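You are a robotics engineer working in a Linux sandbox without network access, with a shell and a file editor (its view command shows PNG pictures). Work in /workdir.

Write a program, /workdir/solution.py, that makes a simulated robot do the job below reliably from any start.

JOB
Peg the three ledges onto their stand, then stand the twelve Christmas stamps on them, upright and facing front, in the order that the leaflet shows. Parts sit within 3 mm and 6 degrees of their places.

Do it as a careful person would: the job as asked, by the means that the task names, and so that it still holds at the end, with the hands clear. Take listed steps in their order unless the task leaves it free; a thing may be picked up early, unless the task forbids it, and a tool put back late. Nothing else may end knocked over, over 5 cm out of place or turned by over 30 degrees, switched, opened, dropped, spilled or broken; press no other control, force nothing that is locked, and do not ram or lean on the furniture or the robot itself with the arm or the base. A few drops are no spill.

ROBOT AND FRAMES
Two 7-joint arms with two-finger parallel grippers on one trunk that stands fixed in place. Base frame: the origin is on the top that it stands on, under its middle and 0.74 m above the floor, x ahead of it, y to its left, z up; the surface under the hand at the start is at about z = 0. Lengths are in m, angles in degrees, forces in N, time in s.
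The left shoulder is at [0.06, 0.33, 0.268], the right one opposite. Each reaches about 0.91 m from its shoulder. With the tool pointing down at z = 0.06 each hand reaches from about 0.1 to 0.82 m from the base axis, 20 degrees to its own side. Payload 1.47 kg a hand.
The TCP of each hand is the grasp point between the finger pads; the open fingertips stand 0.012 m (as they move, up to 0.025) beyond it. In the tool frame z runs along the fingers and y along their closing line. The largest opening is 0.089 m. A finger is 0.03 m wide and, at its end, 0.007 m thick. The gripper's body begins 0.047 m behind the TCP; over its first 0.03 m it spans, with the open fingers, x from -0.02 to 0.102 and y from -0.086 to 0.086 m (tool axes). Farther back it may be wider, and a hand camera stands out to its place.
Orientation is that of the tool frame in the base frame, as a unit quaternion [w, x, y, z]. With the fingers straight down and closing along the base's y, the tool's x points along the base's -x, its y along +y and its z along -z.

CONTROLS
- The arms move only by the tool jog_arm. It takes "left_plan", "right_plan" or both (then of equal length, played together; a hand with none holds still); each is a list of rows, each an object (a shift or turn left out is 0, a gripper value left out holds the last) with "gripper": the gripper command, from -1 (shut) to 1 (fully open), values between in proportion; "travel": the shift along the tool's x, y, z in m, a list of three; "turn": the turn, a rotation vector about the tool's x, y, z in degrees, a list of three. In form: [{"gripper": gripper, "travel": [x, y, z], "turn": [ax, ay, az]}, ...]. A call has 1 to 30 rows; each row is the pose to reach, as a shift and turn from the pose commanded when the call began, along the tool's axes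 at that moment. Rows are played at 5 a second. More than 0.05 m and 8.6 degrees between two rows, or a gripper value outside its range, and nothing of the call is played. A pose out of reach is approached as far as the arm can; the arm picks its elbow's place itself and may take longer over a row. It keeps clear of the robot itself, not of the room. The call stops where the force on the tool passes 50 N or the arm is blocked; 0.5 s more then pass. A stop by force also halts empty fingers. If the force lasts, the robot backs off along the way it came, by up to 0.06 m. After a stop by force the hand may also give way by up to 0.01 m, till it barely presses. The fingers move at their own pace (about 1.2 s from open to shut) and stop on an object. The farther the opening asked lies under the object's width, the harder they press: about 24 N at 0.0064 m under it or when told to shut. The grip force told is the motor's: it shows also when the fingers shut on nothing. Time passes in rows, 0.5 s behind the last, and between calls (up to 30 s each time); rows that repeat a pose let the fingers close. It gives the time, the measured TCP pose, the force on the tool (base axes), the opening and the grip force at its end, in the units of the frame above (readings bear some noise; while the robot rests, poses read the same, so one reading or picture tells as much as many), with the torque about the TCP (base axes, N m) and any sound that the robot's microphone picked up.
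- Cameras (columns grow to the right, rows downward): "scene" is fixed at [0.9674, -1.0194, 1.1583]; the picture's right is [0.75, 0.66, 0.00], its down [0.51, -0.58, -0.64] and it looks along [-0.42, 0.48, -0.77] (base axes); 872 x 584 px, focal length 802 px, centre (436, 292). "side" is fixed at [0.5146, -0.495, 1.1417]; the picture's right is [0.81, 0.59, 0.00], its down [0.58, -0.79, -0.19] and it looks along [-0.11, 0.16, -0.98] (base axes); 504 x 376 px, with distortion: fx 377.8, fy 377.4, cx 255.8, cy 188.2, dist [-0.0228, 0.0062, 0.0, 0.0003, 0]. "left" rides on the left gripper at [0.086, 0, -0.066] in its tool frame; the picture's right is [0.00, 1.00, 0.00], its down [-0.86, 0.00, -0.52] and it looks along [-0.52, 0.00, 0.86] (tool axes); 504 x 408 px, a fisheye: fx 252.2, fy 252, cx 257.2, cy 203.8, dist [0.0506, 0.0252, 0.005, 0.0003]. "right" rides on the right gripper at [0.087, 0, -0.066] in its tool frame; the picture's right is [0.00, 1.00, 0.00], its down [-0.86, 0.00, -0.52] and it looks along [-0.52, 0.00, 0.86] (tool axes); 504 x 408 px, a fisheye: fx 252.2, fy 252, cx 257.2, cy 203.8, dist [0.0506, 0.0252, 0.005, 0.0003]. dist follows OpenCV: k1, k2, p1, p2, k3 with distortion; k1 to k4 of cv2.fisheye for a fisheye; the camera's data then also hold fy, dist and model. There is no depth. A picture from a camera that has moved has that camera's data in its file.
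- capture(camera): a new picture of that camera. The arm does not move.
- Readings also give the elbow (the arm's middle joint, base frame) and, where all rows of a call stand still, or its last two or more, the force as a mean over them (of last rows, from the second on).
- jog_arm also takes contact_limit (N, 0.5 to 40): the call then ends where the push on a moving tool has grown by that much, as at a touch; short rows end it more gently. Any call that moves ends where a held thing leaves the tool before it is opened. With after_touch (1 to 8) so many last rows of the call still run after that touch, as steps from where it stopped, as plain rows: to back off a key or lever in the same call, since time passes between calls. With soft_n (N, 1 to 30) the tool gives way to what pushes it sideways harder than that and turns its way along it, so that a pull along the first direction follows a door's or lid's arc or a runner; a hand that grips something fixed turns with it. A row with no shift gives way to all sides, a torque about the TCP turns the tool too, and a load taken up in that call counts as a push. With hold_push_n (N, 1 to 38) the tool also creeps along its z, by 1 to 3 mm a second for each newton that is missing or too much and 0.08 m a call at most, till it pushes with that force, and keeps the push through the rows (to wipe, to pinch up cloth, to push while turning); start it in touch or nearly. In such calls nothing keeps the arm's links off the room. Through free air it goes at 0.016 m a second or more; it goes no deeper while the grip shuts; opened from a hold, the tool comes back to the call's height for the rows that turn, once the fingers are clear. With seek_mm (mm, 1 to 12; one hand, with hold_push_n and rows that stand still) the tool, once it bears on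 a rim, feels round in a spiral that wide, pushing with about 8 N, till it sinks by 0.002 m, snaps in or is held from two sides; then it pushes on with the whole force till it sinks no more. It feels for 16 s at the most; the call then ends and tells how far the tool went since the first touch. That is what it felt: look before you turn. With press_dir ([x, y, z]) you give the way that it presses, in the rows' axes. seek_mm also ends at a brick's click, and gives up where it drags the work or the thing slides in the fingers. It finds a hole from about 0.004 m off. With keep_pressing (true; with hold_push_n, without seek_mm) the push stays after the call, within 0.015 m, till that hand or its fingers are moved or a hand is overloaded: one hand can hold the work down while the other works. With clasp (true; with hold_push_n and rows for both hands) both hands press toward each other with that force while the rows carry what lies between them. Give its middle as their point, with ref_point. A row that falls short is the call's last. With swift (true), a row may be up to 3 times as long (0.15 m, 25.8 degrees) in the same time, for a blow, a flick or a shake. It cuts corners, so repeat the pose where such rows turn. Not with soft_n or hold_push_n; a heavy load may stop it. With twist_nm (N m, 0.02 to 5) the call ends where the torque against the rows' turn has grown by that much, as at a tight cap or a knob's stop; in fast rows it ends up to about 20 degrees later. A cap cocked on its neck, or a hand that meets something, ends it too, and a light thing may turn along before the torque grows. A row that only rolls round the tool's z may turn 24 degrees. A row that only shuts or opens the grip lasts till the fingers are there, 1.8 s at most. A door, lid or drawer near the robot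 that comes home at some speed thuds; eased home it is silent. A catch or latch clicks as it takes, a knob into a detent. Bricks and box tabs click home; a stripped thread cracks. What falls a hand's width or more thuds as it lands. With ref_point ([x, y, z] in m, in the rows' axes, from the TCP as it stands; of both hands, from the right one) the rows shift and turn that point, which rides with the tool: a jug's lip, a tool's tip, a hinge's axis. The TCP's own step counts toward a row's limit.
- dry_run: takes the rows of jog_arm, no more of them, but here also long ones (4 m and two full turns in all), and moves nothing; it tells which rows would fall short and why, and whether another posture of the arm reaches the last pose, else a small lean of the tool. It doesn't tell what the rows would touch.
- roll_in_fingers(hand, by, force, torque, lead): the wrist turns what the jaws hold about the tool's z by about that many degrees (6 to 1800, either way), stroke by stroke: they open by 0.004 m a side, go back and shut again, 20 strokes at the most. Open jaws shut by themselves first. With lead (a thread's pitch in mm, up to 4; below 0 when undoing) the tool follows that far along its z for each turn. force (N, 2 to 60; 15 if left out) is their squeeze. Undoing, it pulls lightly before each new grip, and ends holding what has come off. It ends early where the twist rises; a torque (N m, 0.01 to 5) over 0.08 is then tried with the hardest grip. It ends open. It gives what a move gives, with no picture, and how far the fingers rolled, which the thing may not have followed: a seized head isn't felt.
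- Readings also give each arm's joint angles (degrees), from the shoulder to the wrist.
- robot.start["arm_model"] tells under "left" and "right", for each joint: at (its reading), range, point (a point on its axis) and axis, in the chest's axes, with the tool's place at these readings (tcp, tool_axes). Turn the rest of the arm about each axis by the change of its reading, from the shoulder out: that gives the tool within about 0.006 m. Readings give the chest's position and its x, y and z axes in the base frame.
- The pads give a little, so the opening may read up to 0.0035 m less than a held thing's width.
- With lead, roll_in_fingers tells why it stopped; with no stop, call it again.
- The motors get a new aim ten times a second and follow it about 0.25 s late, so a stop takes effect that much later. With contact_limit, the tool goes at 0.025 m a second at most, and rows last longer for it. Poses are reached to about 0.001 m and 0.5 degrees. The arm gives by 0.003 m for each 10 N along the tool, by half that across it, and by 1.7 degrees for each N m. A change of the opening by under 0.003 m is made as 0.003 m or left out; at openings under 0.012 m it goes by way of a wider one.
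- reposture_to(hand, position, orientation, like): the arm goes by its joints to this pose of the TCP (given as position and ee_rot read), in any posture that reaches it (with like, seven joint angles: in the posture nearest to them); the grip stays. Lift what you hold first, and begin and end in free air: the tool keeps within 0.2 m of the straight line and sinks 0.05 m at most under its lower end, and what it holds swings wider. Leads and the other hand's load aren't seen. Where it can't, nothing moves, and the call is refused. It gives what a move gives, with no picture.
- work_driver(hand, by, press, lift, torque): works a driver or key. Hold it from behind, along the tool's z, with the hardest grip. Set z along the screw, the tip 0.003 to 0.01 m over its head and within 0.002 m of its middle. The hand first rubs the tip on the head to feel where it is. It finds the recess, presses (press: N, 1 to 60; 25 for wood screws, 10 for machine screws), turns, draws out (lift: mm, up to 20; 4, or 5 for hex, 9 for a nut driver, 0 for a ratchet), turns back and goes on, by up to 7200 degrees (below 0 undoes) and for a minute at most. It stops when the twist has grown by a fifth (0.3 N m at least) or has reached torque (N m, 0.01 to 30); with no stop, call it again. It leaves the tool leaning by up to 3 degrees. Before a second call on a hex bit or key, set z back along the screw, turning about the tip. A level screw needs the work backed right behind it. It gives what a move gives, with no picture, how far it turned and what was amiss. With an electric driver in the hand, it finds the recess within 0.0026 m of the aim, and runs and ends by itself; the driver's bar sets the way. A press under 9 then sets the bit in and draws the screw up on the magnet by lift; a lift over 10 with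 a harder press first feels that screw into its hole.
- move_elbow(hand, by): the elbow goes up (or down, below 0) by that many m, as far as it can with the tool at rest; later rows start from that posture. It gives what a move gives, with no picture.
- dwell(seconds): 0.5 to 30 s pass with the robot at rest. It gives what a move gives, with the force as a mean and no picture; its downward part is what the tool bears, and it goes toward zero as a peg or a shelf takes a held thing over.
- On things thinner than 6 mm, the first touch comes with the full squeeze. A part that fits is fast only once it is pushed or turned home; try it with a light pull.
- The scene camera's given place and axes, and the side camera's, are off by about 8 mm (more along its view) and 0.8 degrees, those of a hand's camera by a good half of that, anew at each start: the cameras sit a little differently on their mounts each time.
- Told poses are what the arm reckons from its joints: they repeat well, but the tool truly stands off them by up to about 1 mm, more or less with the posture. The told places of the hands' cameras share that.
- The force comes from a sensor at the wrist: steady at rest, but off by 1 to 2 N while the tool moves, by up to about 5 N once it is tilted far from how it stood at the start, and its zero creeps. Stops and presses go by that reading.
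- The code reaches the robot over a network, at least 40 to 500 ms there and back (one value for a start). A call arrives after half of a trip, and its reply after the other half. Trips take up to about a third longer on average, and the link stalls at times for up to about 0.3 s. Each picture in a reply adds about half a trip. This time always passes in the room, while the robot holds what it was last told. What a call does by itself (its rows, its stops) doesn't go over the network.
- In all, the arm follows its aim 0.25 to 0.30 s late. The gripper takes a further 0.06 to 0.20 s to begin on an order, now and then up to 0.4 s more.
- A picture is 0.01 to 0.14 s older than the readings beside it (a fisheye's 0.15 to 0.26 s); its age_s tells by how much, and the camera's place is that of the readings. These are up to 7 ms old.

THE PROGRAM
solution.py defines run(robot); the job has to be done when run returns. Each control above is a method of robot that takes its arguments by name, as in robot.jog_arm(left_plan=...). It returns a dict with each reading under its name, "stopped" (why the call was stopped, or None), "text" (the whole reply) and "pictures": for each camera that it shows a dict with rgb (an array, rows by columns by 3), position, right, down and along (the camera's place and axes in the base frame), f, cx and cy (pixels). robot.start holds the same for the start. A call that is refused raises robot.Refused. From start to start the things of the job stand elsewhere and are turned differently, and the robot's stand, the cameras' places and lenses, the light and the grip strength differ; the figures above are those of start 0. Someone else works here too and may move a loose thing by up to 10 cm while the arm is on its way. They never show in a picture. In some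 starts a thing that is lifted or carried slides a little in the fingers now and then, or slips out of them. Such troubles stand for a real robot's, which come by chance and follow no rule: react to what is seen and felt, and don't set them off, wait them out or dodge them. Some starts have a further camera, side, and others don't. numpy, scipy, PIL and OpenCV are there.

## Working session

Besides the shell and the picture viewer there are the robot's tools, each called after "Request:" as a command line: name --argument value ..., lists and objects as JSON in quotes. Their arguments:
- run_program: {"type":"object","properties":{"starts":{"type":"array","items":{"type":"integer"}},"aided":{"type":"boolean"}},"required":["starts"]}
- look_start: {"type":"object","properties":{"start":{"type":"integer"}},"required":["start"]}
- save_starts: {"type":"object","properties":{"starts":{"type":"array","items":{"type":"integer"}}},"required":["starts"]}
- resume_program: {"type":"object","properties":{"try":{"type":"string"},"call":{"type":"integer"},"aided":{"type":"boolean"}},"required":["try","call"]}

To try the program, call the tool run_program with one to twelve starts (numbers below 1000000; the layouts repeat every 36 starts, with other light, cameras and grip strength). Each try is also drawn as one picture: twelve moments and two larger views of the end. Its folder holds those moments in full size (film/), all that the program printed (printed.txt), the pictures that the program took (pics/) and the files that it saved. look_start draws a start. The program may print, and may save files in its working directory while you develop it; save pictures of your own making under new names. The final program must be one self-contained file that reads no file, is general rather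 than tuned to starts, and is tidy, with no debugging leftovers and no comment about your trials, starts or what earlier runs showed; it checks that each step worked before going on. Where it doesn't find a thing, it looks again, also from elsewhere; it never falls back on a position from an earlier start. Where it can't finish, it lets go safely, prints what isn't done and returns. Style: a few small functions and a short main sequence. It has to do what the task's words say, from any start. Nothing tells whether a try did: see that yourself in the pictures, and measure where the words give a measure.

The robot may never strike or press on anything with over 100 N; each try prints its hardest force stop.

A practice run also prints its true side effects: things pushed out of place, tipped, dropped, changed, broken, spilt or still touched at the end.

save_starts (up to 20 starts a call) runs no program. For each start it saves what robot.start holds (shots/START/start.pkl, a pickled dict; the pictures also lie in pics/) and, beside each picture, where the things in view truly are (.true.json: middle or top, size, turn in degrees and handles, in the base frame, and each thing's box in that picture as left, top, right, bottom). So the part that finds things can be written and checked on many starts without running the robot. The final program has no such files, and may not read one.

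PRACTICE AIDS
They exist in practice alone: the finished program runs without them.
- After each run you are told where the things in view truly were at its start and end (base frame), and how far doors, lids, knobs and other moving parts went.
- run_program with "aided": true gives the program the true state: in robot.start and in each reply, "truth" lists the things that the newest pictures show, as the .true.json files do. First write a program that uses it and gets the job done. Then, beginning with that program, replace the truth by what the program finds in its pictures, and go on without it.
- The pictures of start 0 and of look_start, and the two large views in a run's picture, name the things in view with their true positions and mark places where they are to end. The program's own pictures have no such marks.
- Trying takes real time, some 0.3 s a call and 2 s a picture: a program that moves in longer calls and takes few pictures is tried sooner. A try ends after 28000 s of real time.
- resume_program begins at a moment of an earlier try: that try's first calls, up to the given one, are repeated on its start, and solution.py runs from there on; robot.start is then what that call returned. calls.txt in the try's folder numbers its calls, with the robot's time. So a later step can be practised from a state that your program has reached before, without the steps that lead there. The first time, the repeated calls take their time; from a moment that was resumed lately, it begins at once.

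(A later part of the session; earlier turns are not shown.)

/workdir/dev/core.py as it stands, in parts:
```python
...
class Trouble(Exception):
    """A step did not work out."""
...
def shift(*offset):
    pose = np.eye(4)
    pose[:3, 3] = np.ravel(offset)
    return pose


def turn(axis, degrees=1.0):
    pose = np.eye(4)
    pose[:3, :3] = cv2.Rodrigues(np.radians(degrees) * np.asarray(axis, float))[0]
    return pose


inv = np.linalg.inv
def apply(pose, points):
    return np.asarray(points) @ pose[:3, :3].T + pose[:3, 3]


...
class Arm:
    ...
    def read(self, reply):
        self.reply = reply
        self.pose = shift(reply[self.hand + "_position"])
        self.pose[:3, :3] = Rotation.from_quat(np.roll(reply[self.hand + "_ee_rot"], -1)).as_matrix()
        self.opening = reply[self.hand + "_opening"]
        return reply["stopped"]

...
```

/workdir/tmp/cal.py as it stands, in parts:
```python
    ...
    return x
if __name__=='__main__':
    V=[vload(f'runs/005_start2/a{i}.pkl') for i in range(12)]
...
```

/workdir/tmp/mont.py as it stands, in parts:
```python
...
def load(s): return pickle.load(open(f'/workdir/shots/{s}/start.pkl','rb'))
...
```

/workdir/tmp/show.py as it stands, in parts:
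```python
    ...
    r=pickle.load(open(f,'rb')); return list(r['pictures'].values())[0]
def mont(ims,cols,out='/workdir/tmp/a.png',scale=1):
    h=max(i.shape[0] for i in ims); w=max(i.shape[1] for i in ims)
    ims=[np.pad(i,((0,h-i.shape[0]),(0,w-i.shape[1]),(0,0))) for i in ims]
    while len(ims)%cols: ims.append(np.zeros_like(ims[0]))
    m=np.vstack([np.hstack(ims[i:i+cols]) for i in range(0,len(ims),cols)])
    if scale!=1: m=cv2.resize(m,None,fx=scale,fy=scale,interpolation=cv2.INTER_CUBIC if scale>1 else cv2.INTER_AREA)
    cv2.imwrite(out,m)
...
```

```bash
cd /workdir; for s in 34 15 21; do echo "=== $s"; grep -n "held\|MOVED\|DROP\|LOST\|NO POST\|PLACED\|left \[\|\['" runs/009_start$s/printed.txt | cut -c1-330; done | head -150
```

```text
=== 34
21:   held c [ 0.1 -0.8 -0.4] 90.0 0 [0.027, 0.042]
24:   held d [ 0.2 -0.8 -0.1] 90.0 0 [0.056, 0.073]
26:   held e [ 0.2 -0.6  0.2] 90.0 0 [0.048, 0.066]
28:left [0.0002 0.0006 0.0088]
39:   held c [ 0.2 -0.5  0.4] 90.0 0 [0.027, 0.042]
42:   held d [-0.2  0.1 -0.1] 90.0 0 [0.102, 0.117]
44:   held e [-0.4 -0.6  0.2] 90.0 0 [0.094, 0.109]
46:left [-0.0003  0.0003  0.    ]
57:   held c [ 0.2 -0.7  0.4] 90.0 0 [0.027, 0.042]
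60:   held d [-0.1 -0.2 -0.3] 90.0 0 [0.147, 0.162]
62:   held e [-0.3 -0.7  0.6] 90.0 0 [0.139, 0.154]
64:left [ 0.0001  0.0004 -0.0004]
71:MOVED ('snowman stamp', [0.359, 0.131, 0.023], 84.0, 90) ('snowman stamp', [0.375, 0.156, 0.023], 83.0, 90)
82:stage2 t=187.3 [ 0.2602 -0.3232  0.1958] err [ 0.1 -0.2  0.6] [0.  0.3 0.1] q [  3 -10  -2 137   1  98   1] F [0.1, -0.4, 0.0] T [-0.05, 0.11, 0.07] o 0.0 22.9 ['the right upper arm leant on something, up to 13 N'] 
83:   held c [  77.1    8.4 -124. ] 67.0 58
84:DROPPED ('snowman stamp', [0.321, -0.315, 0.063], 67.0, 58)
87:LOST ('snowman stamp', [0.321, -0.315, 0.063], 67.0, 58)
88:LOST ('candy cane stamp', [0.316, -0.425, 0.065], 89.0, 53)
99:   held c [ 0.3  0.4 -0.2] 90.0 0
101:   held d [-0.1  0.3  0.2] 90.0 0
103:left [ 0.0005 -0.0002  0.0005]
106:   PLACED ('cottage stamp', [0.184, -0.183, 0.154], 90.0, 0) [0.001 0.    0.   ]
108:LOST ('lantern stamp', [0.423, -0.114, 0.04], 62.0, 82)
119:   held c [ 0.3 -0.3 -0.4] 90.0 0
121:   held d [-0.  -0.6 -1. ] 90.0 0
123:left [-0.0001 -0.0002  0.0007]
126:   PLACED ('cocoa stamp', [0.237, -0.323, 0.107], 90.0, 0) [0.     0.     0.0005]
128:LOST ('wool hat stamp', [0.501, -0.105, 0.027], 167.0, 88)
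139:   held c [-0.6  0.1  0.2] 90.0 0
141:   held d [0.2 0.3 1.2] 90.0 0
143:left [ 0.0003 -0.0004 -0.0006]
146:   PLACED ('pudding stamp', [0.237, -0.183, 0.106], 90.0, 0) [0. 0. 0.]
148:LOST ('skate stamp', [0.51, -0.166, 0.026], 63.0, 82)
149:NO POSTURE ('sled stamp', [0.266, -0.525, 0.023], 71.0, 90)
150:LOST ('robin stamp', [0.551, -0.09, 0.019], 64.0, 82)
161:   held c [0.  0.3 0.3] 90.0 0
163:   held d [0.4 0.5 0.4] 90.0 0
165:left [-0.     -0.0001 -0.0003]
168:   PLACED ('drum stamp', [0.291, -0.183, 0.059], 90.0, 0) [-0.  0.  0.]
180:   held c [ 0.1  0.  -0.5] 90.0 0
182:   held d [ 0.2  0.4 -0.9] 90.0 0
184:left [ 0.0002 -0.0001  0.0009]
187:   PLACED ('bow stamp', [0.291, -0.113, 0.06], 90.0, 0) [-0.     -0.      0.0005]
=== 15
21:   held c [ 0.3 -0.1  0.2] 90.0 0 [0.027, 0.042]
24:   held d [-0.1  0.2  0.1] 90.0 0 [0.057, 0.072]
26:   held e [-0.2 -0.   0.2] 90.0 0 [0.049, 0.064]
28:left [ 0.0001 -0.0004 -0.0001]
39:   held c [-0.1 -0.   0.1] 90.0 0 [0.026, 0.041]
42:   held d [-0.1  0.5 -2.1] 90.0 0 [0.098, 0.115]
44:   held e [ 0.5  0.5 -2.2] 90.0 0 [0.091, 0.107]
46:left [-0.0002  0.0003  0.0025]
57:   held c [0.2 0.3 0.3] 90.0 0 [0.027, 0.043]
60:   held d [0.1 1.2 0.9] 90.0 0 [0.147, 0.162]
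62:   held e [0.1 0.1 0.5] 90.0 0 [0.14, 0.155]
64:left [ 0.0001 -0.0003 -0.0009]
78:   held c [ 1.1  0.2 -0.1] 90.0 0
80:   held d [ 1.2 -0.1 -0.2] 90.0 0
82:left [0.     0.0003 0.0002]
85:   PLACED ('snowman stamp', [0.235, -0.442, 0.156], 90.0, 0) [0.001 0.    0.   ]
97:   held c [ 1.3  0.1 -1. ] 90.0 0
99:   held d [ 1.3 -0.3 -0.7] 90.0 0
101:left [-0.0002  0.0004  0.0009]
104:   PLACED ('candy cane stamp', [0.235, -0.371, 0.155], 90.0, 0) [0.001 0.001 0.   ]
116:   held c [ 1.1 -0.3 -1.8] 90.0 0
118:   held d [ 1.2  0.2 -1.4] 90.0 0
120:left [0.0002 0.0006 0.0016]
123:   PLACED ('cottage stamp', [0.235, -0.301, 0.154], 90.0, 0) [0.001 0.001 0.   ]
135:   held c [ 0.5  0.  -0.8] 90.0 0
137:   held d [ 0.8  0.5 -0.5] 90.0 0
139:left [0.0003 0.0006 0.0004]
142:   PLACED ('lantern stamp', [0.235, -0.231, 0.156], 90.0, 0) [0.001  0.001  0.0005]
154:   held c [ 0.7  0.2 -1.7] 90.0 0
156:   held d [ 0.9  0.3 -1.7] 90.0 0
158:left [0.0003 0.0002 0.0013]
161:   PLACED ('cocoa stamp', [0.289, -0.442, 0.107], 90.0, 0) [0.001  0.     0.0005]
173:   held c [ 0.9 -0.3  0.3] 90.0 1
175:   held d [ 0.4 -0.3  0.4] 90.0 1
177:left [ 0.0001  0.0001 -0.0002]
180:   PLACED ('wool hat stamp', [0.289, -0.372, 0.107], 90.0, 0) [0.001 0.    0.   ]
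192:   held c [ 0.7 -0.  -1.4] 90.0 1
194:   held d [ 0.8  0.3 -1.1] 90.0 1
196:left [ 0.0006 -0.0004  0.0012]
199:   PLACED ('pudding stamp', [0.29, -0.302, 0.106], 90.0, 0) [0.002 0.    0.   ]
211:   held c [1.3 0.6 0.3] 90.0 0
213:   held d [ 0.7  0.2 -0.6] 90.0 0
215:left [ 0.0001 -0.0001  0.0001]
218:   PLACED ('skate stamp', [0.289, -0.232, 0.108], 90.0, 0) [0.001  0.     0.0005]
230:   held c [ 0.4  0.3 -1.6] 90.0 0
232:   held d [ 0.8 -0.3 -1.4] 90.0 0
234:left [ 0.0002 -0.0003  0.0011]
237:   PLACED ('sled stamp', [0.343, -0.442, 0.058], 90.0, 0) [0.001 0.    0.   ]
249:   held c [ 0.7 -0.1 -0.1] 90.0 0
251:   held d [ 1.1  0.2 -0.1] 90.0 0
253:left [ 0.     -0.0001  0.0001]
256:   PLACED ('robin stamp', [0.343, -0.372, 0.06], 90.0, 0) [0.001 0.    0.   ]
268:   held c [ 1.1  0.6 -1.4] 90.0 0
270:   held d [ 0.2  0.  -1.1] 90.0 0
272:left [0.0001 0.     0.0013]
275:   PLACED ('drum stamp', [0.343, -0.302, 0.059], 90.0, 0) [0.001 0.    0.   ]
287:   held c [ 1.   0.1 -2. ] 90.0 0
289:   held d [ 1.   0.3 -1.4] 90.0 0
291:left [0.0001 0.     0.0021]
294:   PLACED ('bow stamp', [0.343, -0.232, 0.06], 90.0, 0) [0.001  0.     0.0005]
=== 21
18:MOVED LATE ('stamp ledge', [0.463, -0.316, 0.015], 90.0, 0) ('stamp ledge', [0.476, -0.289, 0.015], 89.0, 0)
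26:   held c [ 0.5 -0.1 -0.1] 89.0 0 [0.026, 0.042]
29:   held d [-0.4  0.1 -0.7] 90.0 0 [0.057, 0.072]
31:   held e [-0.1  0.5 -0.5] 90.0 0 [0.049, 0.064]
33:left [ 0.0001 -0.0003  0.0001]
44:   held c [ 0.1 -0.4  0.4] 90.0 0 [0.028, 0.043]
47:   held d [ 0.2 -0.3  0.5] 90.0 0 [0.102, 0.118]
49:   held e [-0.6 -0.2  0.8] 90.0 0 [0.094, 0.109]
51:left [-0.0003 -0.0003 -0.0005]
62:   held c [0.1 0.3 0.4] 90.0 0 [0.027, 0.042]
63:rise t=184.5 [ 0.5941 -0.3199  0.1461] err [0. 0. 0.] [ 0. -0. -0.] q [ 17  25  -2 102 -40  71 126] F [0.5, 0.4, -0.5] T [-0.08, 0.06, -0.05] o 0.0113 1.2 ['stopped in row 4 (right hand): the held thing left the tool; the commanded pose is now the measured one'] 
65:   held d [ 21.6  -0.7 -74.3] 90.0 0 [0.072, 0.087]
66:DROPPED
75:   held c [-0.   0.9 -0.2] 90.0 0 [0.027, 0.042]
78:   held d [-0.4  0.4  0. ] 90.0 0 [0.147, 0.162]
80:   held e [-0.2  0.5 -0.2] 90.0 0 [0.139, 0.154]
82:left [ 0.     -0.0002 -0.0003]
96:   held c [ 0.4  0.3 -0.1] 90.0 0
98:   held d [-0.1  0.4  0.2] 90.0 0
100:left [ 0.0004 -0.0002  0.0005]
103:   PLACED ('snowman stamp', [0.281, -0.425, 0.156], 90.0, 0) [0. 0. 0.]
115:   held c [-0.4  0.1 -0.1] 90.0 0
117:   held d [-0.1  0.1 -0. ] 90.0 0
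119:left [ 0.0008  0.     -0.0002]
122:   PLACED ('candy cane stamp', [0.281, -0.355, 0.155], 90.0, 0) [0. 0. 0.]
134:   held c [-0.4 -0.   0.3] 90.0 0
136:   held d [-0.5  0.2  0.2] 90.0 0
138:left [ 0.0008 -0.0001  0.0001]
141:   PLACED ('cottage stamp', [0.281, -0.285, 0.154], 90.0, 0) [0. 0. 0.]
153:   held c [ 0.4  0.1 -0.4] 90.0 0
155:   held d [ 0.6  0.4 -0.6] 90.0 0
157:left [ 0.0007 -0.0004  0.0007]
160:   PLACED ('lantern stamp', [0.282, -0.215, 0.156], 90.0, 0) [0.001  0.     0.0005]
172:   held c [-0.4  0.3 -0.4] 90.0 0
174:   held d [ 0.2 -0.5 -0.5] 90.0 0
176:left [0.0003 0.0001 0.0005]
179:   PLACED ('cocoa stamp', [0.335, -0.425, 0.107], 90.0, 0) [0.     0.     0.0005]
191:   held c [ 0.4  0.5 -0.6] 90.0 0
193:   held d [-0.  -0.1 -0.8] 90.0 0
195:left [0.0001 0.0003 0.0008]
198:   PLACED ('wool hat stamp', [0.335, -0.355, 0.107], 90.0, 0) [0. 0. 0.]
210:   held c [ 0.8  0.1 -1.2] 90.0 0
212:   held d [ 0.   0.1 -0.5] 90.0 0
214:left [ 0.0004 -0.0003  0.0011]
```

View /workdir/runs/009_start34/film.png

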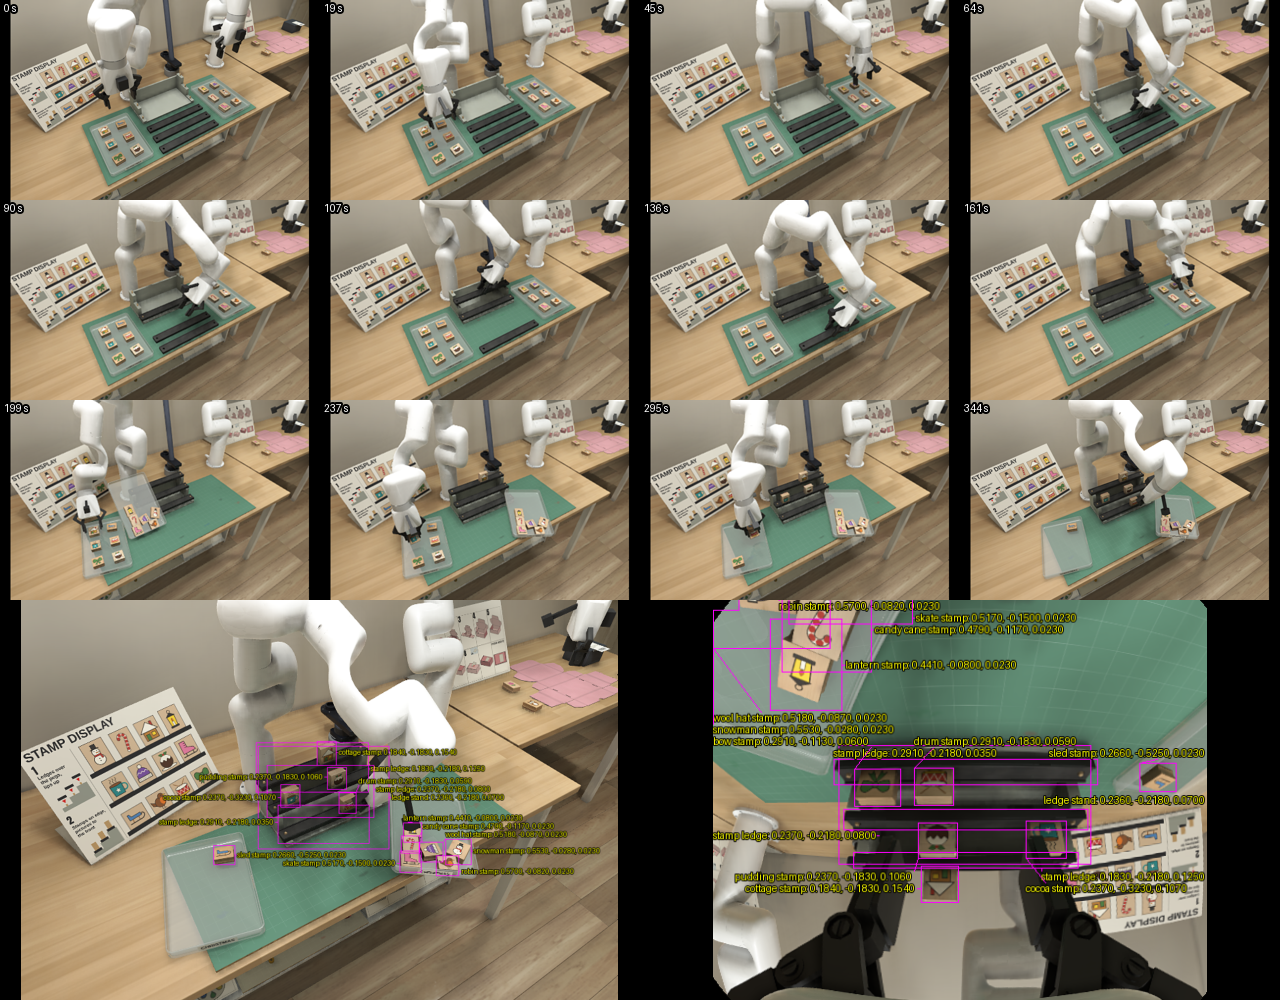

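```bash
cd /workdir; sed -n '17,30p;66,86p' runs/009_start34/printed.txt | cut -c1-300; sed -n '14,30p;60,70p' runs/009_start21/printed.txt | cut -c1-300; grep -n "held\|MOVED\|DROP\|LOST\|NO POST\|PLACED\|left \[\|\['" runs/009_start21/printed.txt | cut -c1-330 | tail -28
cat > dev/data.py <<'E'
import json,glob,cv2,numpy as np
def load_run(d):
    """tag -> log entry with the picture dict under 'pic'"""
    log=json.load(open(d+'/log.json')); files=[f for f in sorted(glob.glob(d+'/pics/*.json')) if '/000_' not in f and 'true' not in f]
    assert len(files)==len(log),(len(files),len(log)); out={}
    for e,f in zip(log,files):
        pic=json.load(open(f)); pic['rgb']=cv2.imread(f[:-4]+'png')[:,:,::-1].copy(); e['pic']=pic; e['file']=f[:-4]+'png'
        for k in ('pose','aim'): e[k]=np.array(e[k])
        t=e['tag']
        while t in out: t+='+'
        out[t]=e
    return out
def mont(ims,cols,out='/workdir/tmp/a.png',scale=1,names=None):
    ims=[np.ascontiguousarray(np.clip(i,0,255).astype(np.uint8)[:,:,::-1] if i.ndim==3 else np.dstack([np.clip(i,0,255).astype(np.uint8)]*3)) for i in ims]
    if scale!=1: ims=[cv2.resize(m,None,fx=scale,fy=scale,interpolation=cv2.INTER_CUBIC if scale>1 else cv2.INTER_AREA) for m in ims]
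    for i,n in zip(ims,names or []): cv2.putText(i,str(n),(3,13),0,.45,(0,0,255),1)
    h=max(i.shape[0] for i in ims); w=max(i.shape[1] for i in ims)
    ims=[np.pad(i,((0,h-i.shape[0]+2),(0,w-i.shape[1]+2),(0,0))) for i in ims]
    while len(ims)%cols: ims.append(np.zeros_like(ims[0]))
    cv2.imwrite(out,np.vstack([np.hstack(ims[i:i+cols]) for i in range(0,len(ims),cols)]))
if __name__=='__main__':
    import sys
    D=load_run(sys.argv[1]); n=sys.argv[4:]
    if not n: print(list(D))
    else: mont([D[k]['pic']['rgb'] for k in n],int(sys.argv[2]),scale=float(sys.argv[3]),names=n)
E
python dev/data.py runs/009_start34 3 1.2 S000_a S001_a S001_b L20_d L20_e L20_f
```

```text
down t=63.8 [ 0.3653 -0.2073  0.062 ] err [0.3 0.1 0.3] [-0.3 -0.2  0.1] q [ 40  11   0 137 -33  64 153] F [0.2, -0.6, 0.4] T [0.15, 0.1, 0.03] o 0.0538 0.2  
down t=65.6 [ 0.3649 -0.2074  0.0366] err [-0.1  0.  -0.1] [-0.3 -0.2  0.1] q [ 40  15  -1 137 -34  61 156] F [0.1, -0.6, 0.5] T [0.16, 0.09, 0.04] o 0.0538 0.1  
shut t=67.7 [ 0.365  -0.2073  0.0366] err [ 0.   0.1 -0.1] [-0.3 -0.2  0.1] q [ 40  15  -1 137 -34  61 156] F [0.0, -0.4, 0.5] T [0.08, 0.07, 0.05] o 0.0359 27.3  
lift t=69.7 [ 0.365  -0.2077  0.0566] err [ 0.  -0.3 -0.1] [-0.3 -0.2  0.1] q [ 40  12   0 137 -33  64 154] F [0.4, -0.3, -0.7] T [0.09, 0.12, 0.0] o 0.0359 28.1  
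   held c [ 0.1 -0.8 -0.4] 90.0 0 [0.027, 0.042]
rise t=70.9 [ 0.3649 -0.2077  0.087 ] err [-0.1 -0.3  0.3] [-0.2 -0.3  0.1] q [ 40   8   0 137 -32  68 151] F [0.2, -0.4, -0.5] T [0.12, 0.1, 0.02] o 0.0359 27.8  
beside t=72.5 [ 0.3229 -0.2125  0.0863] err [-0.1 -0.1 -0.4] [-0.2  0.2 -0.1] q [ 42   2   2 143 -30  68 154] F [0.4, -0.6, -0.4] T [0.16, 0.12, 0.01] o 0.0359 27.9  
   held d [ 0.2 -0.8 -0.1] 90.0 0 [0.056, 0.073]
above t=74.6 [ 0.2909 -0.2127  0.079 ] err [-0.1 -0.3  0.3] [-0.2  0.2 -0.1] q [ 44   0   4 148 -28  67 157] F [0.3, -0.5, -0.4] T [0.14, 0.11, 0.02] o 0.0359 27.8  
   held e [ 0.2 -0.6  0.2] 90.0 0 [0.048, 0.066]
insert t=77.0 [ 0.2912 -0.2118  0.0655] err [0.2 0.6 0. ] [-0.2  0.1 -0.1] q [ 44   2   4 148 -29  65 158] F [0.2, -0.1, -0.4] T [0.18, 0.09, 0.02] o 0.0359 28.0  TOUCH
left [0.0002 0.0006 0.0088]
open t=78.9 [ 0.2913 -0.2118  0.0654] err [ 0.3  0.6 -0.1] [-0.1  0.1 -0. ] q [ 44   2   4 148 -29  65 158] F [0.2, -0.4, 0.3] T [0.11, 0.1, 0.02] o 0.0484 0.2  
up t=80.8 [ 0.2909 -0.2123  0.1154] err [-0.1  0.1 -0.1] [-0.  -0.1 -0.1] q [ 44  -6   5 147 -26  73 154] F [0.0, -0.5, 0.2] T [0.11, 0.08, 0.04] o 0.0484 0.0  
up t=150.4 [ 0.1827 -0.2127  0.1961] err [-0.3 -0.3 -0.2] [-0.   0.   0.1] q [ 47 -29  18 151 -10  93 153] F [0.1, -0.4, 0.1] T [0.1, 0.09, 0.03] o 0.0484 0.1  
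out t=153.3 [ 0.3858 -0.2117  0.1961] err [-0.2  0.7 -0.2] [-0.   0.   0.1] q [ 32  -2   8 129 -30  83 141] F [0.1, -0.4, 0.3] T [0.11, 0.08, 0.04] o 0.0484 0.1  
hub t=157.1 [ 0.4357 -0.0676  0.1603] err [-0.3  0.4  0.3] [-0.1  0.  -0.1] q [ 29   3   6 126   0  52  35] F [-0.2, -0.4, 0.1] T [0.05, -0.03, 0.0] o 0.0484 0.0  
sgo t=159.8 [0.3502 0.1322 0.1095] err [ 0.3  0.2 -0.6] [-0.  -0.2  0.3] q [ 71  21   0 118 -64  50 124] F [0.1, -0.3, 0.5] T [0.07, 0.04, -0.08] o 0.0484 0.0  
over t=161.4 [0.3496 0.1313 0.08  ] err [-0.3 -0.7 -0.1] [ 0.  -0.1  0.2] q [ 71  25   0 118 -66  49 128] F [0.1, -0.3, 0.4] T [0.06, 0.05, -0.08] o 0.0605 0.0  
MOVED ('snowman stamp', [0.359, 0.131, 0.023], 84.0, 90) ('snowman stamp', [0.375, 0.156, 0.023], 83.0, 90)
up t=162.8 [0.3498 0.1321 0.1305] err [-0.1  0.1  0.4] [ 0.  -0.1  0.2] q [ 70  19   1 118 -62  52 122] F [0.4, -0.4, 0.4] T [0.07, 0.06, -0.08] o 0.0605 0.1  
hub t=165.5 [ 0.4358 -0.0686  0.1599] err [-0.2 -0.6 -0.1] [0.  0.1 0. ] q [ 38   2  -3 126   0  52  35] F [0.1, -0.2, 0.1] T [0.03, 0.01, 0.0] o 0.0605 0.1  
sgo t=168.1 [0.3655 0.157  0.1106] err [-0.4 -0.1  0.5] [-0.1  0.   0. ] q [ 71  26   0 111 -61  52 122] F [0.1, -0.2, 0.4] T [0.06, 0.04, -0.09] o 0.0605 0.1  
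over t=169.8 [0.3654 0.1569 0.0802] err [-0.5 -0.2  0.1] [-0.1  0.   0. ] q [ 71  29  -1 110 -63  50 125] F [0.2, -0.2, 0.4] T [0.06, 0.04, -0.09] o 0.0605 0.0  
down t=170.8 [0.3676 0.161  0.0567] err [1.7 3.9 8.6] [0.7 0.3 0.9] q [ 72  33  -2 110 -66  48 129] F [1.8, 1.7, 12.2] T [0.41, -0.08, -0.1] o 0.062 2.8  
down t=171.9 [0.3652 0.1576 0.0451] err [-0.7  0.5 -0. ] [ 0.4 -0.   0.1] q [ 72  34  -2 110 -66  48 129] F [0.0, 0.2, -0.2] T [0.05, 0.04, -0.07] o 0.0605 0.4  TOUCH
shut t=178.2 [0.3661 0.1582 0.0475] err [0.2 1.1 2.4] [ 0.7  0.3 -0.5] q [ 72  33  -2 110 -67  48 129] F [-0.1, 0.2, 4.2] T [0.02, 0.0, 0.48] o 0.0472 27.9  
lift t=179.6 [0.3658 0.1564 0.0942] err [-0.1 -0.7 -0.9] [0.2 0.1 0.5] q [ 71  27   0 111 -63  51 124] F [0.2, -0.4, -4.1] T [0.35, -0.05, -0.08] o 0.0499 27.5  
tilt t=181.3 [0.3656 0.1568 0.0949] err [-0.3 -0.3 -0.2] [0.1 0.4 0. ] q [ 48  26  14 107 -22  44  76] F [0.3, -1.7, -1.1] T [0.11, -0.29, -0.17] o 0.0468 27.3  
stage t=184.6 [ 0.4056 -0.3233  0.1007] err [-0.4 -0.3  0.7] [ 0.2  0.6 -0.6] q [  3   7  -2 130   1  68   0] F [-0.9, 2.0, 1.2] T [0.24, -0.26, 0.43] o 0.0472 28.0  
stage2 t=187.3 [ 0.2602 -0.3232  0.1958] err [ 0.1 -0.2  0.6] [0.  0.3 0.1] q [  3 -10  -2 137   1  98   1] F [0.1, -0.4, 0.0] T [-0.05, 0.11, 0.07] o 0.0 22.9 ['the right upper arm leant on something, up to 13 N'] 
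   held c [  77.1    8.4 -124. ] 67.0 58
DROPPED ('snowman stamp', [0.321, -0.315, 0.063], 67.0, 58)
back t=190.6 [ 0.4358 -0.3234  0.2003] err [-0.2 -0.4  0.3] [-0.2 -0.2  0.1] q [  3  -8  -2 129   0  69   1] F [-0.4, -0.5, 0.1] T [0.05, -0.04, 0.01] o 0.0 22.5  
('snowman stamp', [0.321, -0.315, 0.063], 67.0, 58)
lview t=67.7 [ 0.5341 -0.3199  0.2001] err [0.1 0.1 0.1] [-0.2 -0.2 -0. ] q [  1  -9   0 139  -1  30   2] F [0.1, 0.0, -0.4] T [-0.01, 0.0, -0.01] o 0.0889 0.1  
lgo t=73.5 [ 0.4629 -0.3103  0.1371] err [-0.1  0.1  0.4] [-0.  -0.1 -0.1] q [ 19   6   2 130 -41  67 135] F [0.8, 0.6, 0.0] T [-0.09, 0.09, -0.09] o 0.0889 0.2  
open t=76.0 [ 0.4631 -0.3101  0.1363] err [ 0.1  0.3 -0.4] [-0.  -0.1 -0.1] q [ 19   6   2 130 -41  67 136] F [0.7, 0.6, -0.1] T [-0.09, 0.08, -0.07] o 0.0538 0.0  
down t=80.1 [ 0.463  -0.3104  0.0616] err [ 0.  -0.  -0.1] [-0.  -0.1 -0.1] q [ 19  16   1 131 -45  59 143] F [0.3, 0.2, -0.2] T [-0.06, 0.02, -0.02] o 0.0538 0.0  
MOVED LATE ('stamp ledge', [0.463, -0.316, 0.015], 90.0, 0) ('stamp ledge', [0.476, -0.289, 0.015], 89.0, 0)
up t=82.2 [ 0.4625 -0.3105  0.1613] err [-0.5 -0.1 -0.4] [ 0.1 -0.2 -0.2] q [ 19   3   2 129 -39  70 133] F [0.9, 0.1, -0.1] T [-0.03, 0.09, -0.09] o 0.0538 0.0  
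lgo t=86.4 [ 0.476  -0.2843  0.1365] err [-0.1 -0.9 -0.2] [ 0.  -0.1 -0. ] q [ 21  10   3 125 -39  70 137] F [1.0, 0.2, 0.1] T [-0.03, 0.1, -0.09] o 0.0538 0.2  
open t=88.9 [ 0.476  -0.2842  0.1365] err [-0.1 -0.8 -0.2] [ 0.  -0.1 -0. ] q [ 21  10   3 125 -39  70 137] F [0.9, 0.2, 0.0] T [-0.03, 0.1, -0.08] o 0.0538 0.0  
down t=92.9 [ 0.4763 -0.2836  0.0618] err [ 0.2 -0.2  0.1] [ 0.  -0.1 -0. ] q [ 24  19   0 126 -42  61 143] F [0.3, 0.4, 0.2] T [-0.05, 0.03, -0.03] o 0.0538 0.1  
down t=95.4 [ 0.4762 -0.2838  0.0366] err [ 0.1 -0.4 -0.1] [ 0.  0. -0.] q [ 24  23  -1 126 -43  58 146] F [0.3, 0.6, -0.1] T [-0.09, 0.03, -0.03] o 0.0538 0.1  
shut t=97.7 [ 0.4763 -0.2835  0.037 ] err [ 0.2 -0.1  0.3] [ 0.  -0.2  0. ] q [ 24  23  -1 126 -43  58 146] F [0.8, 0.5, -0.1] T [-0.1, 0.07, -0.05] o 0.0359 27.8  
lift t=100.2 [ 0.4756 -0.2834  0.0563] err [-0.5  0.  -0.4] [ 0.  -0.2  0. ] q [ 24  20  -1 126 -42  60 144] F [0.5, 0.5, -1.0] T [-0.09, 0.05, -0.03] o 0.0359 27.6  
   held c [ 0.5 -0.1 -0.1] 89.0 0 [0.026, 0.042]
rise t=102.2 [ 0.4755 -0.2834  0.0866] err [-0.6  0.  -0.1] [ 0.  -0.2  0. ] q [ 24  16   0 126 -40  64 141] F [1.0, 0.6, -0.7] T [-0.08, 0.11, -0.09] o 0.0359 27.9  
beside t=104.3 [ 0.4213 -0.3146  0.0869] err [ 0.3 -0.2  0.2] [ 0.2 -0.1 -0. ] q [ 23   6  -1 140 -43  60 143] F [0.6, 0.5, -0.5] T [-0.04, 0.06, -0.06] o 0.0359 28.2  
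   held d [-0.4  0.1 -0.7] 90.0 0 [0.057, 0.072]
above t=107.0 [ 0.389  -0.315   0.0787] err [ 0.  -0.6  0. ] [ 0.2 -0.1 -0. ] q [ 24   2   0 146 -44  59 146] F [0.9, 0.7, -0.9] T [-0.09, 0.1, -0.07] o 0.0359 28.0  
shut t=179.6 [ 0.5951 -0.3193  0.0366] err [ 0.1  0.1 -0.1] [ 0.  -0.2  0. ] q [ 17  37  -2 103 -44  61 134] F [0.1, 0.7, 0.2] T [-0.11, 0.04, -0.07] o 0.0359 27.1  
lift t=182.3 [ 0.5949 -0.3198  0.0568] err [-0.1 -0.4  0.1] [ 0.  -0.2  0. ] q [ 17  34  -2 104 -43  62 132] F [0.4, 0.5, -1.1] T [-0.08, 0.04, -0.05] o 0.0359 27.5  
   held c [0.1 0.3 0.4] 90.0 0 [0.027, 0.042]
rise t=184.5 [ 0.5941 -0.3199  0.1461] err [0. 0. 0.] [ 0. -0. -0.] q [ 17  25  -2 102 -40  71 126] F [0.5, 0.4, -0.5] T [-0.08, 0.06, -0.05] o 0.0113 1.2 ['stopped in row 4 (right hand): the held thing left the tool; the commanded pose is now the measured one'] 
beside t=188.4 [ 0.3133 -0.3146  0.1765] err [ 0.3 -0.2 -0.2] [ 0.2  0.2 -0.1] q [ 26 -25   7 154 -32  76 136] F [0.7, 0.4, -0.2] T [-0.07, 0.08, -0.06] o 0.0 22.8  
   held d [ 21.6  -0.7 -74.3] 90.0 0 [0.072, 0.087]
DROPPED
up t=192.4 [ 0.3129 -0.3141  0.2267] err [-0.1  0.3  0. ] [ 0.1 -0.2  0. ] q [ 26 -30   7 149 -30  84 131] F [0.4, 0.6, -0.1] T [-0.09, 0.02, -0.04] o 0.0 22.4  
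lview t=196.1 [ 0.5345 -0.3205  0.1998] err [ 0.5 -0.5 -0.2] [0.1 0.  0.1] q [  3  -9  -2 139  -1  30   2] F [-0.3, -0.1, -0.6] T [0.01, -0.06, 0.0] o 0.0 23.3  
lgo t=201.8 [ 0.5954 -0.3197  0.1367] err [ 0.4 -0.3 -0. ] [ 0.2  0.  -0. ] q [ 17  26  -2 102 -41  70 127] F [0.5, 0.6, -0.2] T [-0.09, 0.05, -0.06] o 0.0 23.0  
open t=204.3 [ 0.5953 -0.3197  0.1368] err [ 0.3 -0.3  0.1] [ 0.2  0.  -0. ] q [ 17  26  -2 103 -41  70 127] F [0.6, 0.5, -0.2] T [-0.08, 0.05, -0.06] o 0.0534 0.0  
191:   held c [ 0.4  0.5 -0.6] 90.0 0
193:   held d [-0.  -0.1 -0.8] 90.0 0
195:left [0.0001 0.0003 0.0008]
198:   PLACED ('wool hat stamp', [0.335, -0.355, 0.107], 90.0, 0) [0. 0. 0.]
210:   held c [ 0.8  0.1 -1.2] 90.0 0
212:   held d [ 0.   0.1 -0.5] 90.0 0
214:left [ 0.0004 -0.0003  0.0011]
217:   PLACED ('pudding stamp', [0.336, -0.285, 0.106], 90.0, 0) [0.001 0.    0.   ]
229:   held c [-0.4  0.2 -0.8] 90.0 0
231:   held d [-0.3 -0.3 -1.1] 90.0 0
233:left [-0.0002  0.0003  0.0006]
236:   PLACED ('skate stamp', [0.335, -0.215, 0.108], 90.0, 0) [0.     0.     0.0005]
248:   held c [ 1.   0.4 -1. ] 90.0 0
250:   held d [ 1.2 -0.6 -0.8] 90.0 0
252:left [0.0002 0.0008 0.001 ]
255:   PLACED ('sled stamp', [0.39, -0.424, 0.058], 90.0, 0) [0.001 0.001 0.   ]
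267:   held c [ 0.6 -0.3 -0.8] 90.0 0
269:   held d [ 1.   0.3 -1.2] 90.0 0
271:left [ 0.0004 -0.0008  0.001 ]
274:   PLACED ('robin stamp', [0.39, -0.356, 0.06], 90.0, 0) [ 0.001 -0.001  0.   ]
286:   held c [-2.2  0.2 -2.2] 90.0 1
288:   held d [-2.1 -0.2 -1.9] 90.0 1
290:left [ 0.0002 -0.0002  0.0025]
293:   PLACED ('drum stamp', [0.387, -0.285, 0.059], 90.0, 0) [-0.002  0.     0.   ]
305:   held c [ 0.5 -0.1 -0.8] 90.0 0
307:   held d [ 0.1 -0.4 -0.3] 90.0 0
309:left [0.     0.0001 0.0006]
312:   PLACED ('bow stamp', [0.389, -0.215, 0.06], 90.0, 0) [-0.      0.      0.0005]
```

View /workdir/tmp/a.png

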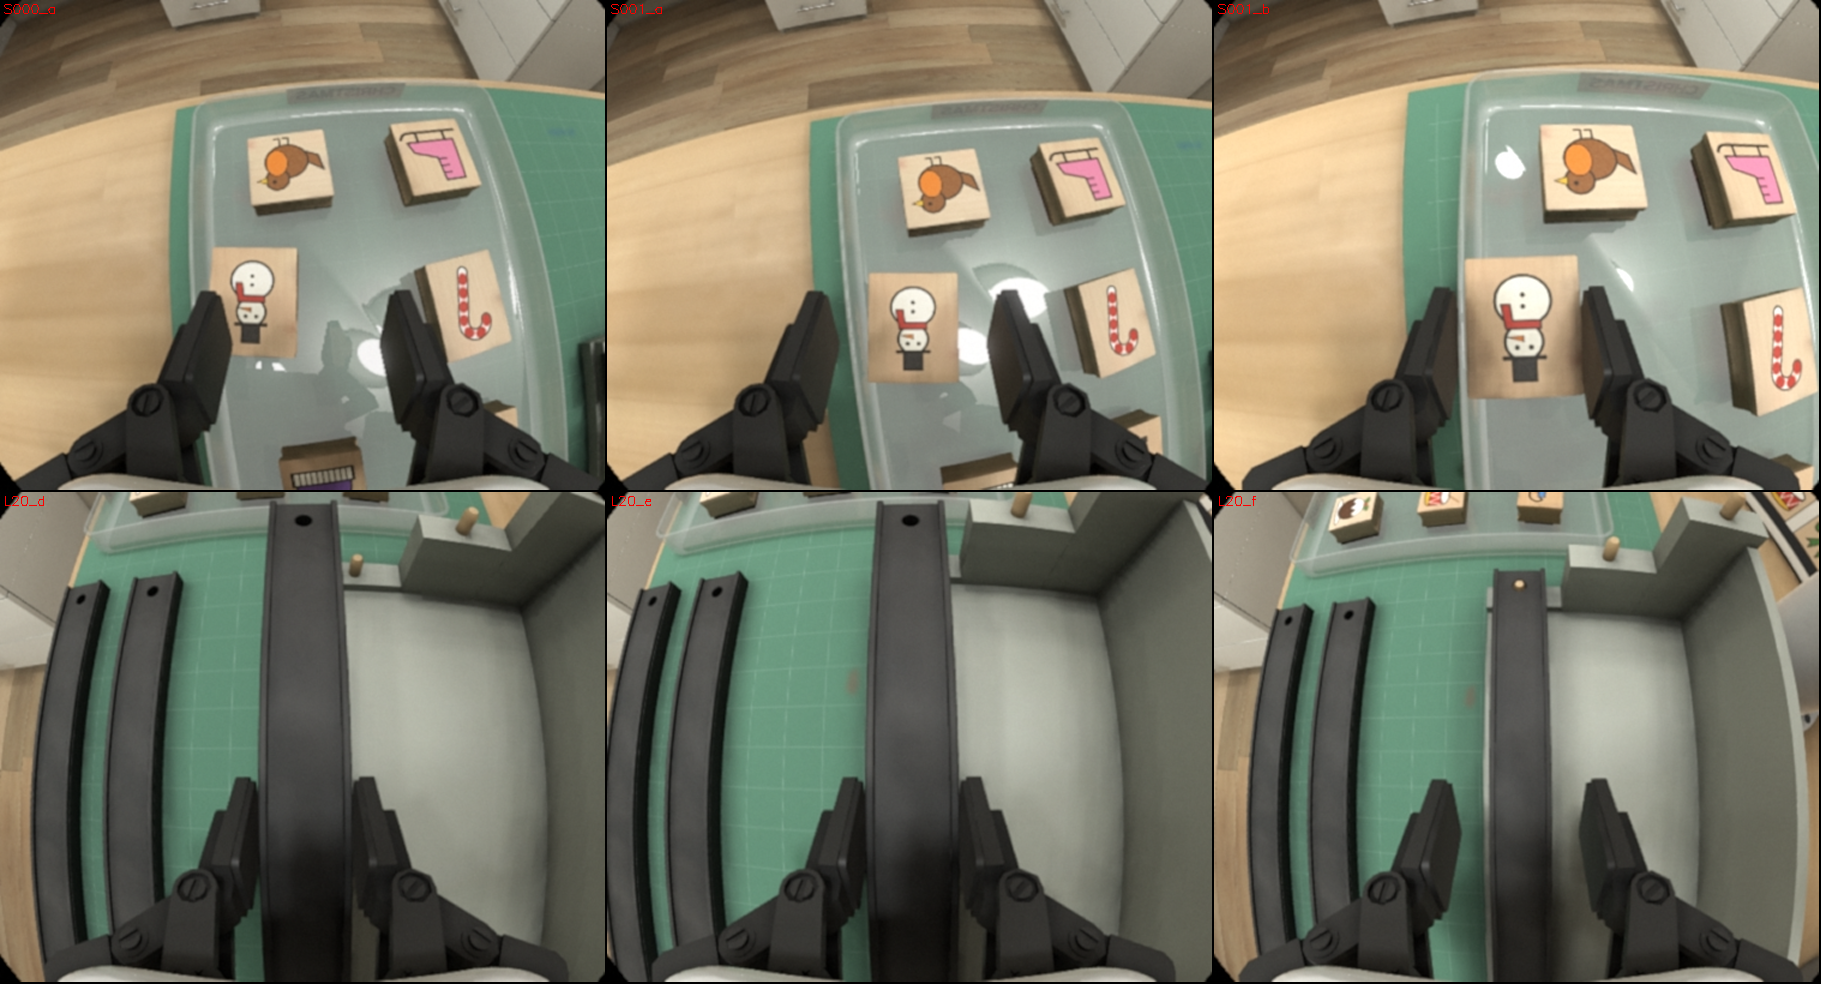

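```bash
cd /workdir; cat >> dev/core.py <<'E'
E
cat > dev/view.py <<'E'


# ---------------------------------------------------------------- pictures

class View:
    """A picture of the fisheye on the hand; `mount` corrects the told camera pose."""

    def __init__(self, picture, mount=np.eye(4)):
        self.rgb = picture["rgb"]
        self.focus = np.array([picture["f"], picture["fy"]])
        self.centre = np.array([picture["cx"], picture["cy"]])
        self.lens = np.r_[picture["dist"][::-1], 1]
        self.told = shift(picture["position"])
        self.told[:3, :3] = Rotation.from_matrix(np.transpose([picture[k] for k in ("right", "down", "along")])).as_matrix()
        self.pose = self.told @ mount

    def pixels(self, points):
        local = apply(inv(self.pose), points)
        off = np.hypot(local[..., :1], local[..., 1:2]) + 1e-9
        angle = np.arctan2(off, local[..., 2:])
        return local[..., :2] / off * angle * np.polyval(self.lens, angle ** 2) * self.focus + self.centre

    def rays(self, pixels):
        flat = (pixels - self.centre) / self.focus
        angle = off = np.linalg.norm(flat, axis=-1, keepdims=True) + 1e-9
        for _ in range(15):
            angle = off / np.polyval(self.lens, angle ** 2)
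        return np.concatenate([flat / off * np.sin(angle), np.cos(angle)], -1)

    def colours(self, points):
        """The colours at a grid of points, and where nothing of the hand hides them."""
        u, v = np.moveaxis(self.pixels(points).astype(np.float32), -1, 0)
        side = abs(u - 255)
        seen = (side < 245) & (v > 3) & (v < 372) & ((v < 236) | (side < 45))
        return cv2.remap(self.rgb.astype(np.float32), u, v, cv2.INTER_LINEAR, borderMode=cv2.BORDER_REPLICATE), seen


def grid(pose, length, width, cell):
    """Points on the xy plane of a pose: rows run along its x, columns along its y."""
    x, y = (np.arange(-round(size / cell / 2), round(size / cell / 2) + 1) * cell for size in (length, width))
    return apply(pose, np.stack(np.broadcast_arrays(x[:, None], y, 0.0), -1))


def find_mount(views):
    """The correction of the camera's pose with which the rays to like features meet."""
    floor = grid(shift(0.4, -0.3, 0.03), 0.6, 1.1, 0.001)
    sift, features = cv2.SIFT_create(contrastThreshold=0.02), []
    for view in views:
        colours, seen = view.colours(floor)
        keys, looks = sift.detectAndCompute(colours.mean(2).astype(np.uint8), seen.astype(np.uint8))
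        points = floor[0, 0] + np.array([[key.pt[1], key.pt[0], 0] for key in keys]) * 0.001
        features.append((view.told, points, view.rays(view.pixels(points)), looks))
    pairs = []
    for (told_a, at_a, rays_a, looks_a), (told_b, at_b, rays_b, looks_b) in itertools.combinations(features, 2):
        for best, second in cv2.BFMatcher().knnMatch(looks_a, looks_b, k=2):
            a, b = best.queryIdx, best.trainIdx
            if best.distance < 0.7 * second.distance and np.linalg.norm(at_a[a] - at_b[b]) < 0.03:
                pairs.append(((told_a, told_b), (rays_a[a], rays_b[b])))
    if len(pairs) < 60:
        raise Trouble("the pictures share too few features")
    told, rays = map(np.array, zip(*pairs))

    def gaps(change):
        poses = told @ nudge(change)
        ways = (poses[..., :3, :3] @ rays[..., None])[..., 0]
        across = np.cross(ways[:, 0], ways[:, 1])
        return 1000 * ((poses[:, 0, :3, 3] - poses[:, 1, :3, 3]) * across).sum(1) / np.linalg.norm(across, axis=1)

    change = np.zeros(6)
    for scale in (2, 0.5, 0.3):
        change = least_squares(gaps, change, loss="cauchy", f_scale=scale).x
    print('mount',len(pairs),np.round(change,2),np.median(abs(gaps(change))))
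    return nudge(change)


def nudge(change):
    """The pose for three shifts in mm and three turns in degrees."""
    return shift(np.asarray(change[:3]) / 1000) @ turn(change[3:])
E
cat > dev/env.py <<'E'
import sys,itertools,time,pickle,os
sys.path[:0]=['/workdir/dev']
for _f in ('core','view'): exec(open(f'/workdir/dev/{_f}.py').read())
from data import load_run,mont
np.set_printoptions(precision=4,suppress=True,linewidth=200)
def getrun(d):
    D=load_run('/workdir/runs/'+d); f=f'/workdir/tmp/mount_{d}.npy'
    if not os.path.exists(f): np.save(f,find_mount([View(D[k]['pic']) for k in D if k[0]=='v' or k=='over']))
    M=np.load(f)
    for e in D.values():
        if e['cam']=='right': e['view']=View(e['pic'],M)
    st=[t for t in D['over']['truth'] if t['name']=='ledge stand'][0]
    return D,shift(*st['centre'][:2],0)@turn(Z,st['yaw']-90)
E
cat > tmp/t1.py <<'E'
exec(open('/workdir/dev/env.py').read())
for d in ('009_start34','009_start15','009_start21'):
    t=time.time(); D,S=getrun(d); print(time.time()-t)
D,S=getrun('009_start34')
ims=[]
for k in ('v1','v2','v3','v4'):
    ims.append(D[k]['view'].colours(grid(S@shift(0.123,-0.305,0.032),0.36,0.27,0.0006))[0])
for k in ('v9','v10','S000_a','S001_b'):
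    ims.append(D[k]['view'].colours(grid(S@shift(0.123,0.305,0.032),0.36,0.27,0.0006))[0])
mont(ims,4)
E
python tmp/t1.py
```

```text
mount 979 [ 1.94 -1.33  5.71 -0.68 -0.13  0.48] 0.20598505190563327
2.9337668418884277
mount 1422 [-0.79 -1.98  6.7  -0.11 -0.46  0.19] 0.24053634617912317
3.259645700454712
mount 1407 [-5.41 -2.94  1.08 -0.17  0.06  0.22] 0.2574147623466224
3.503209352493286
```

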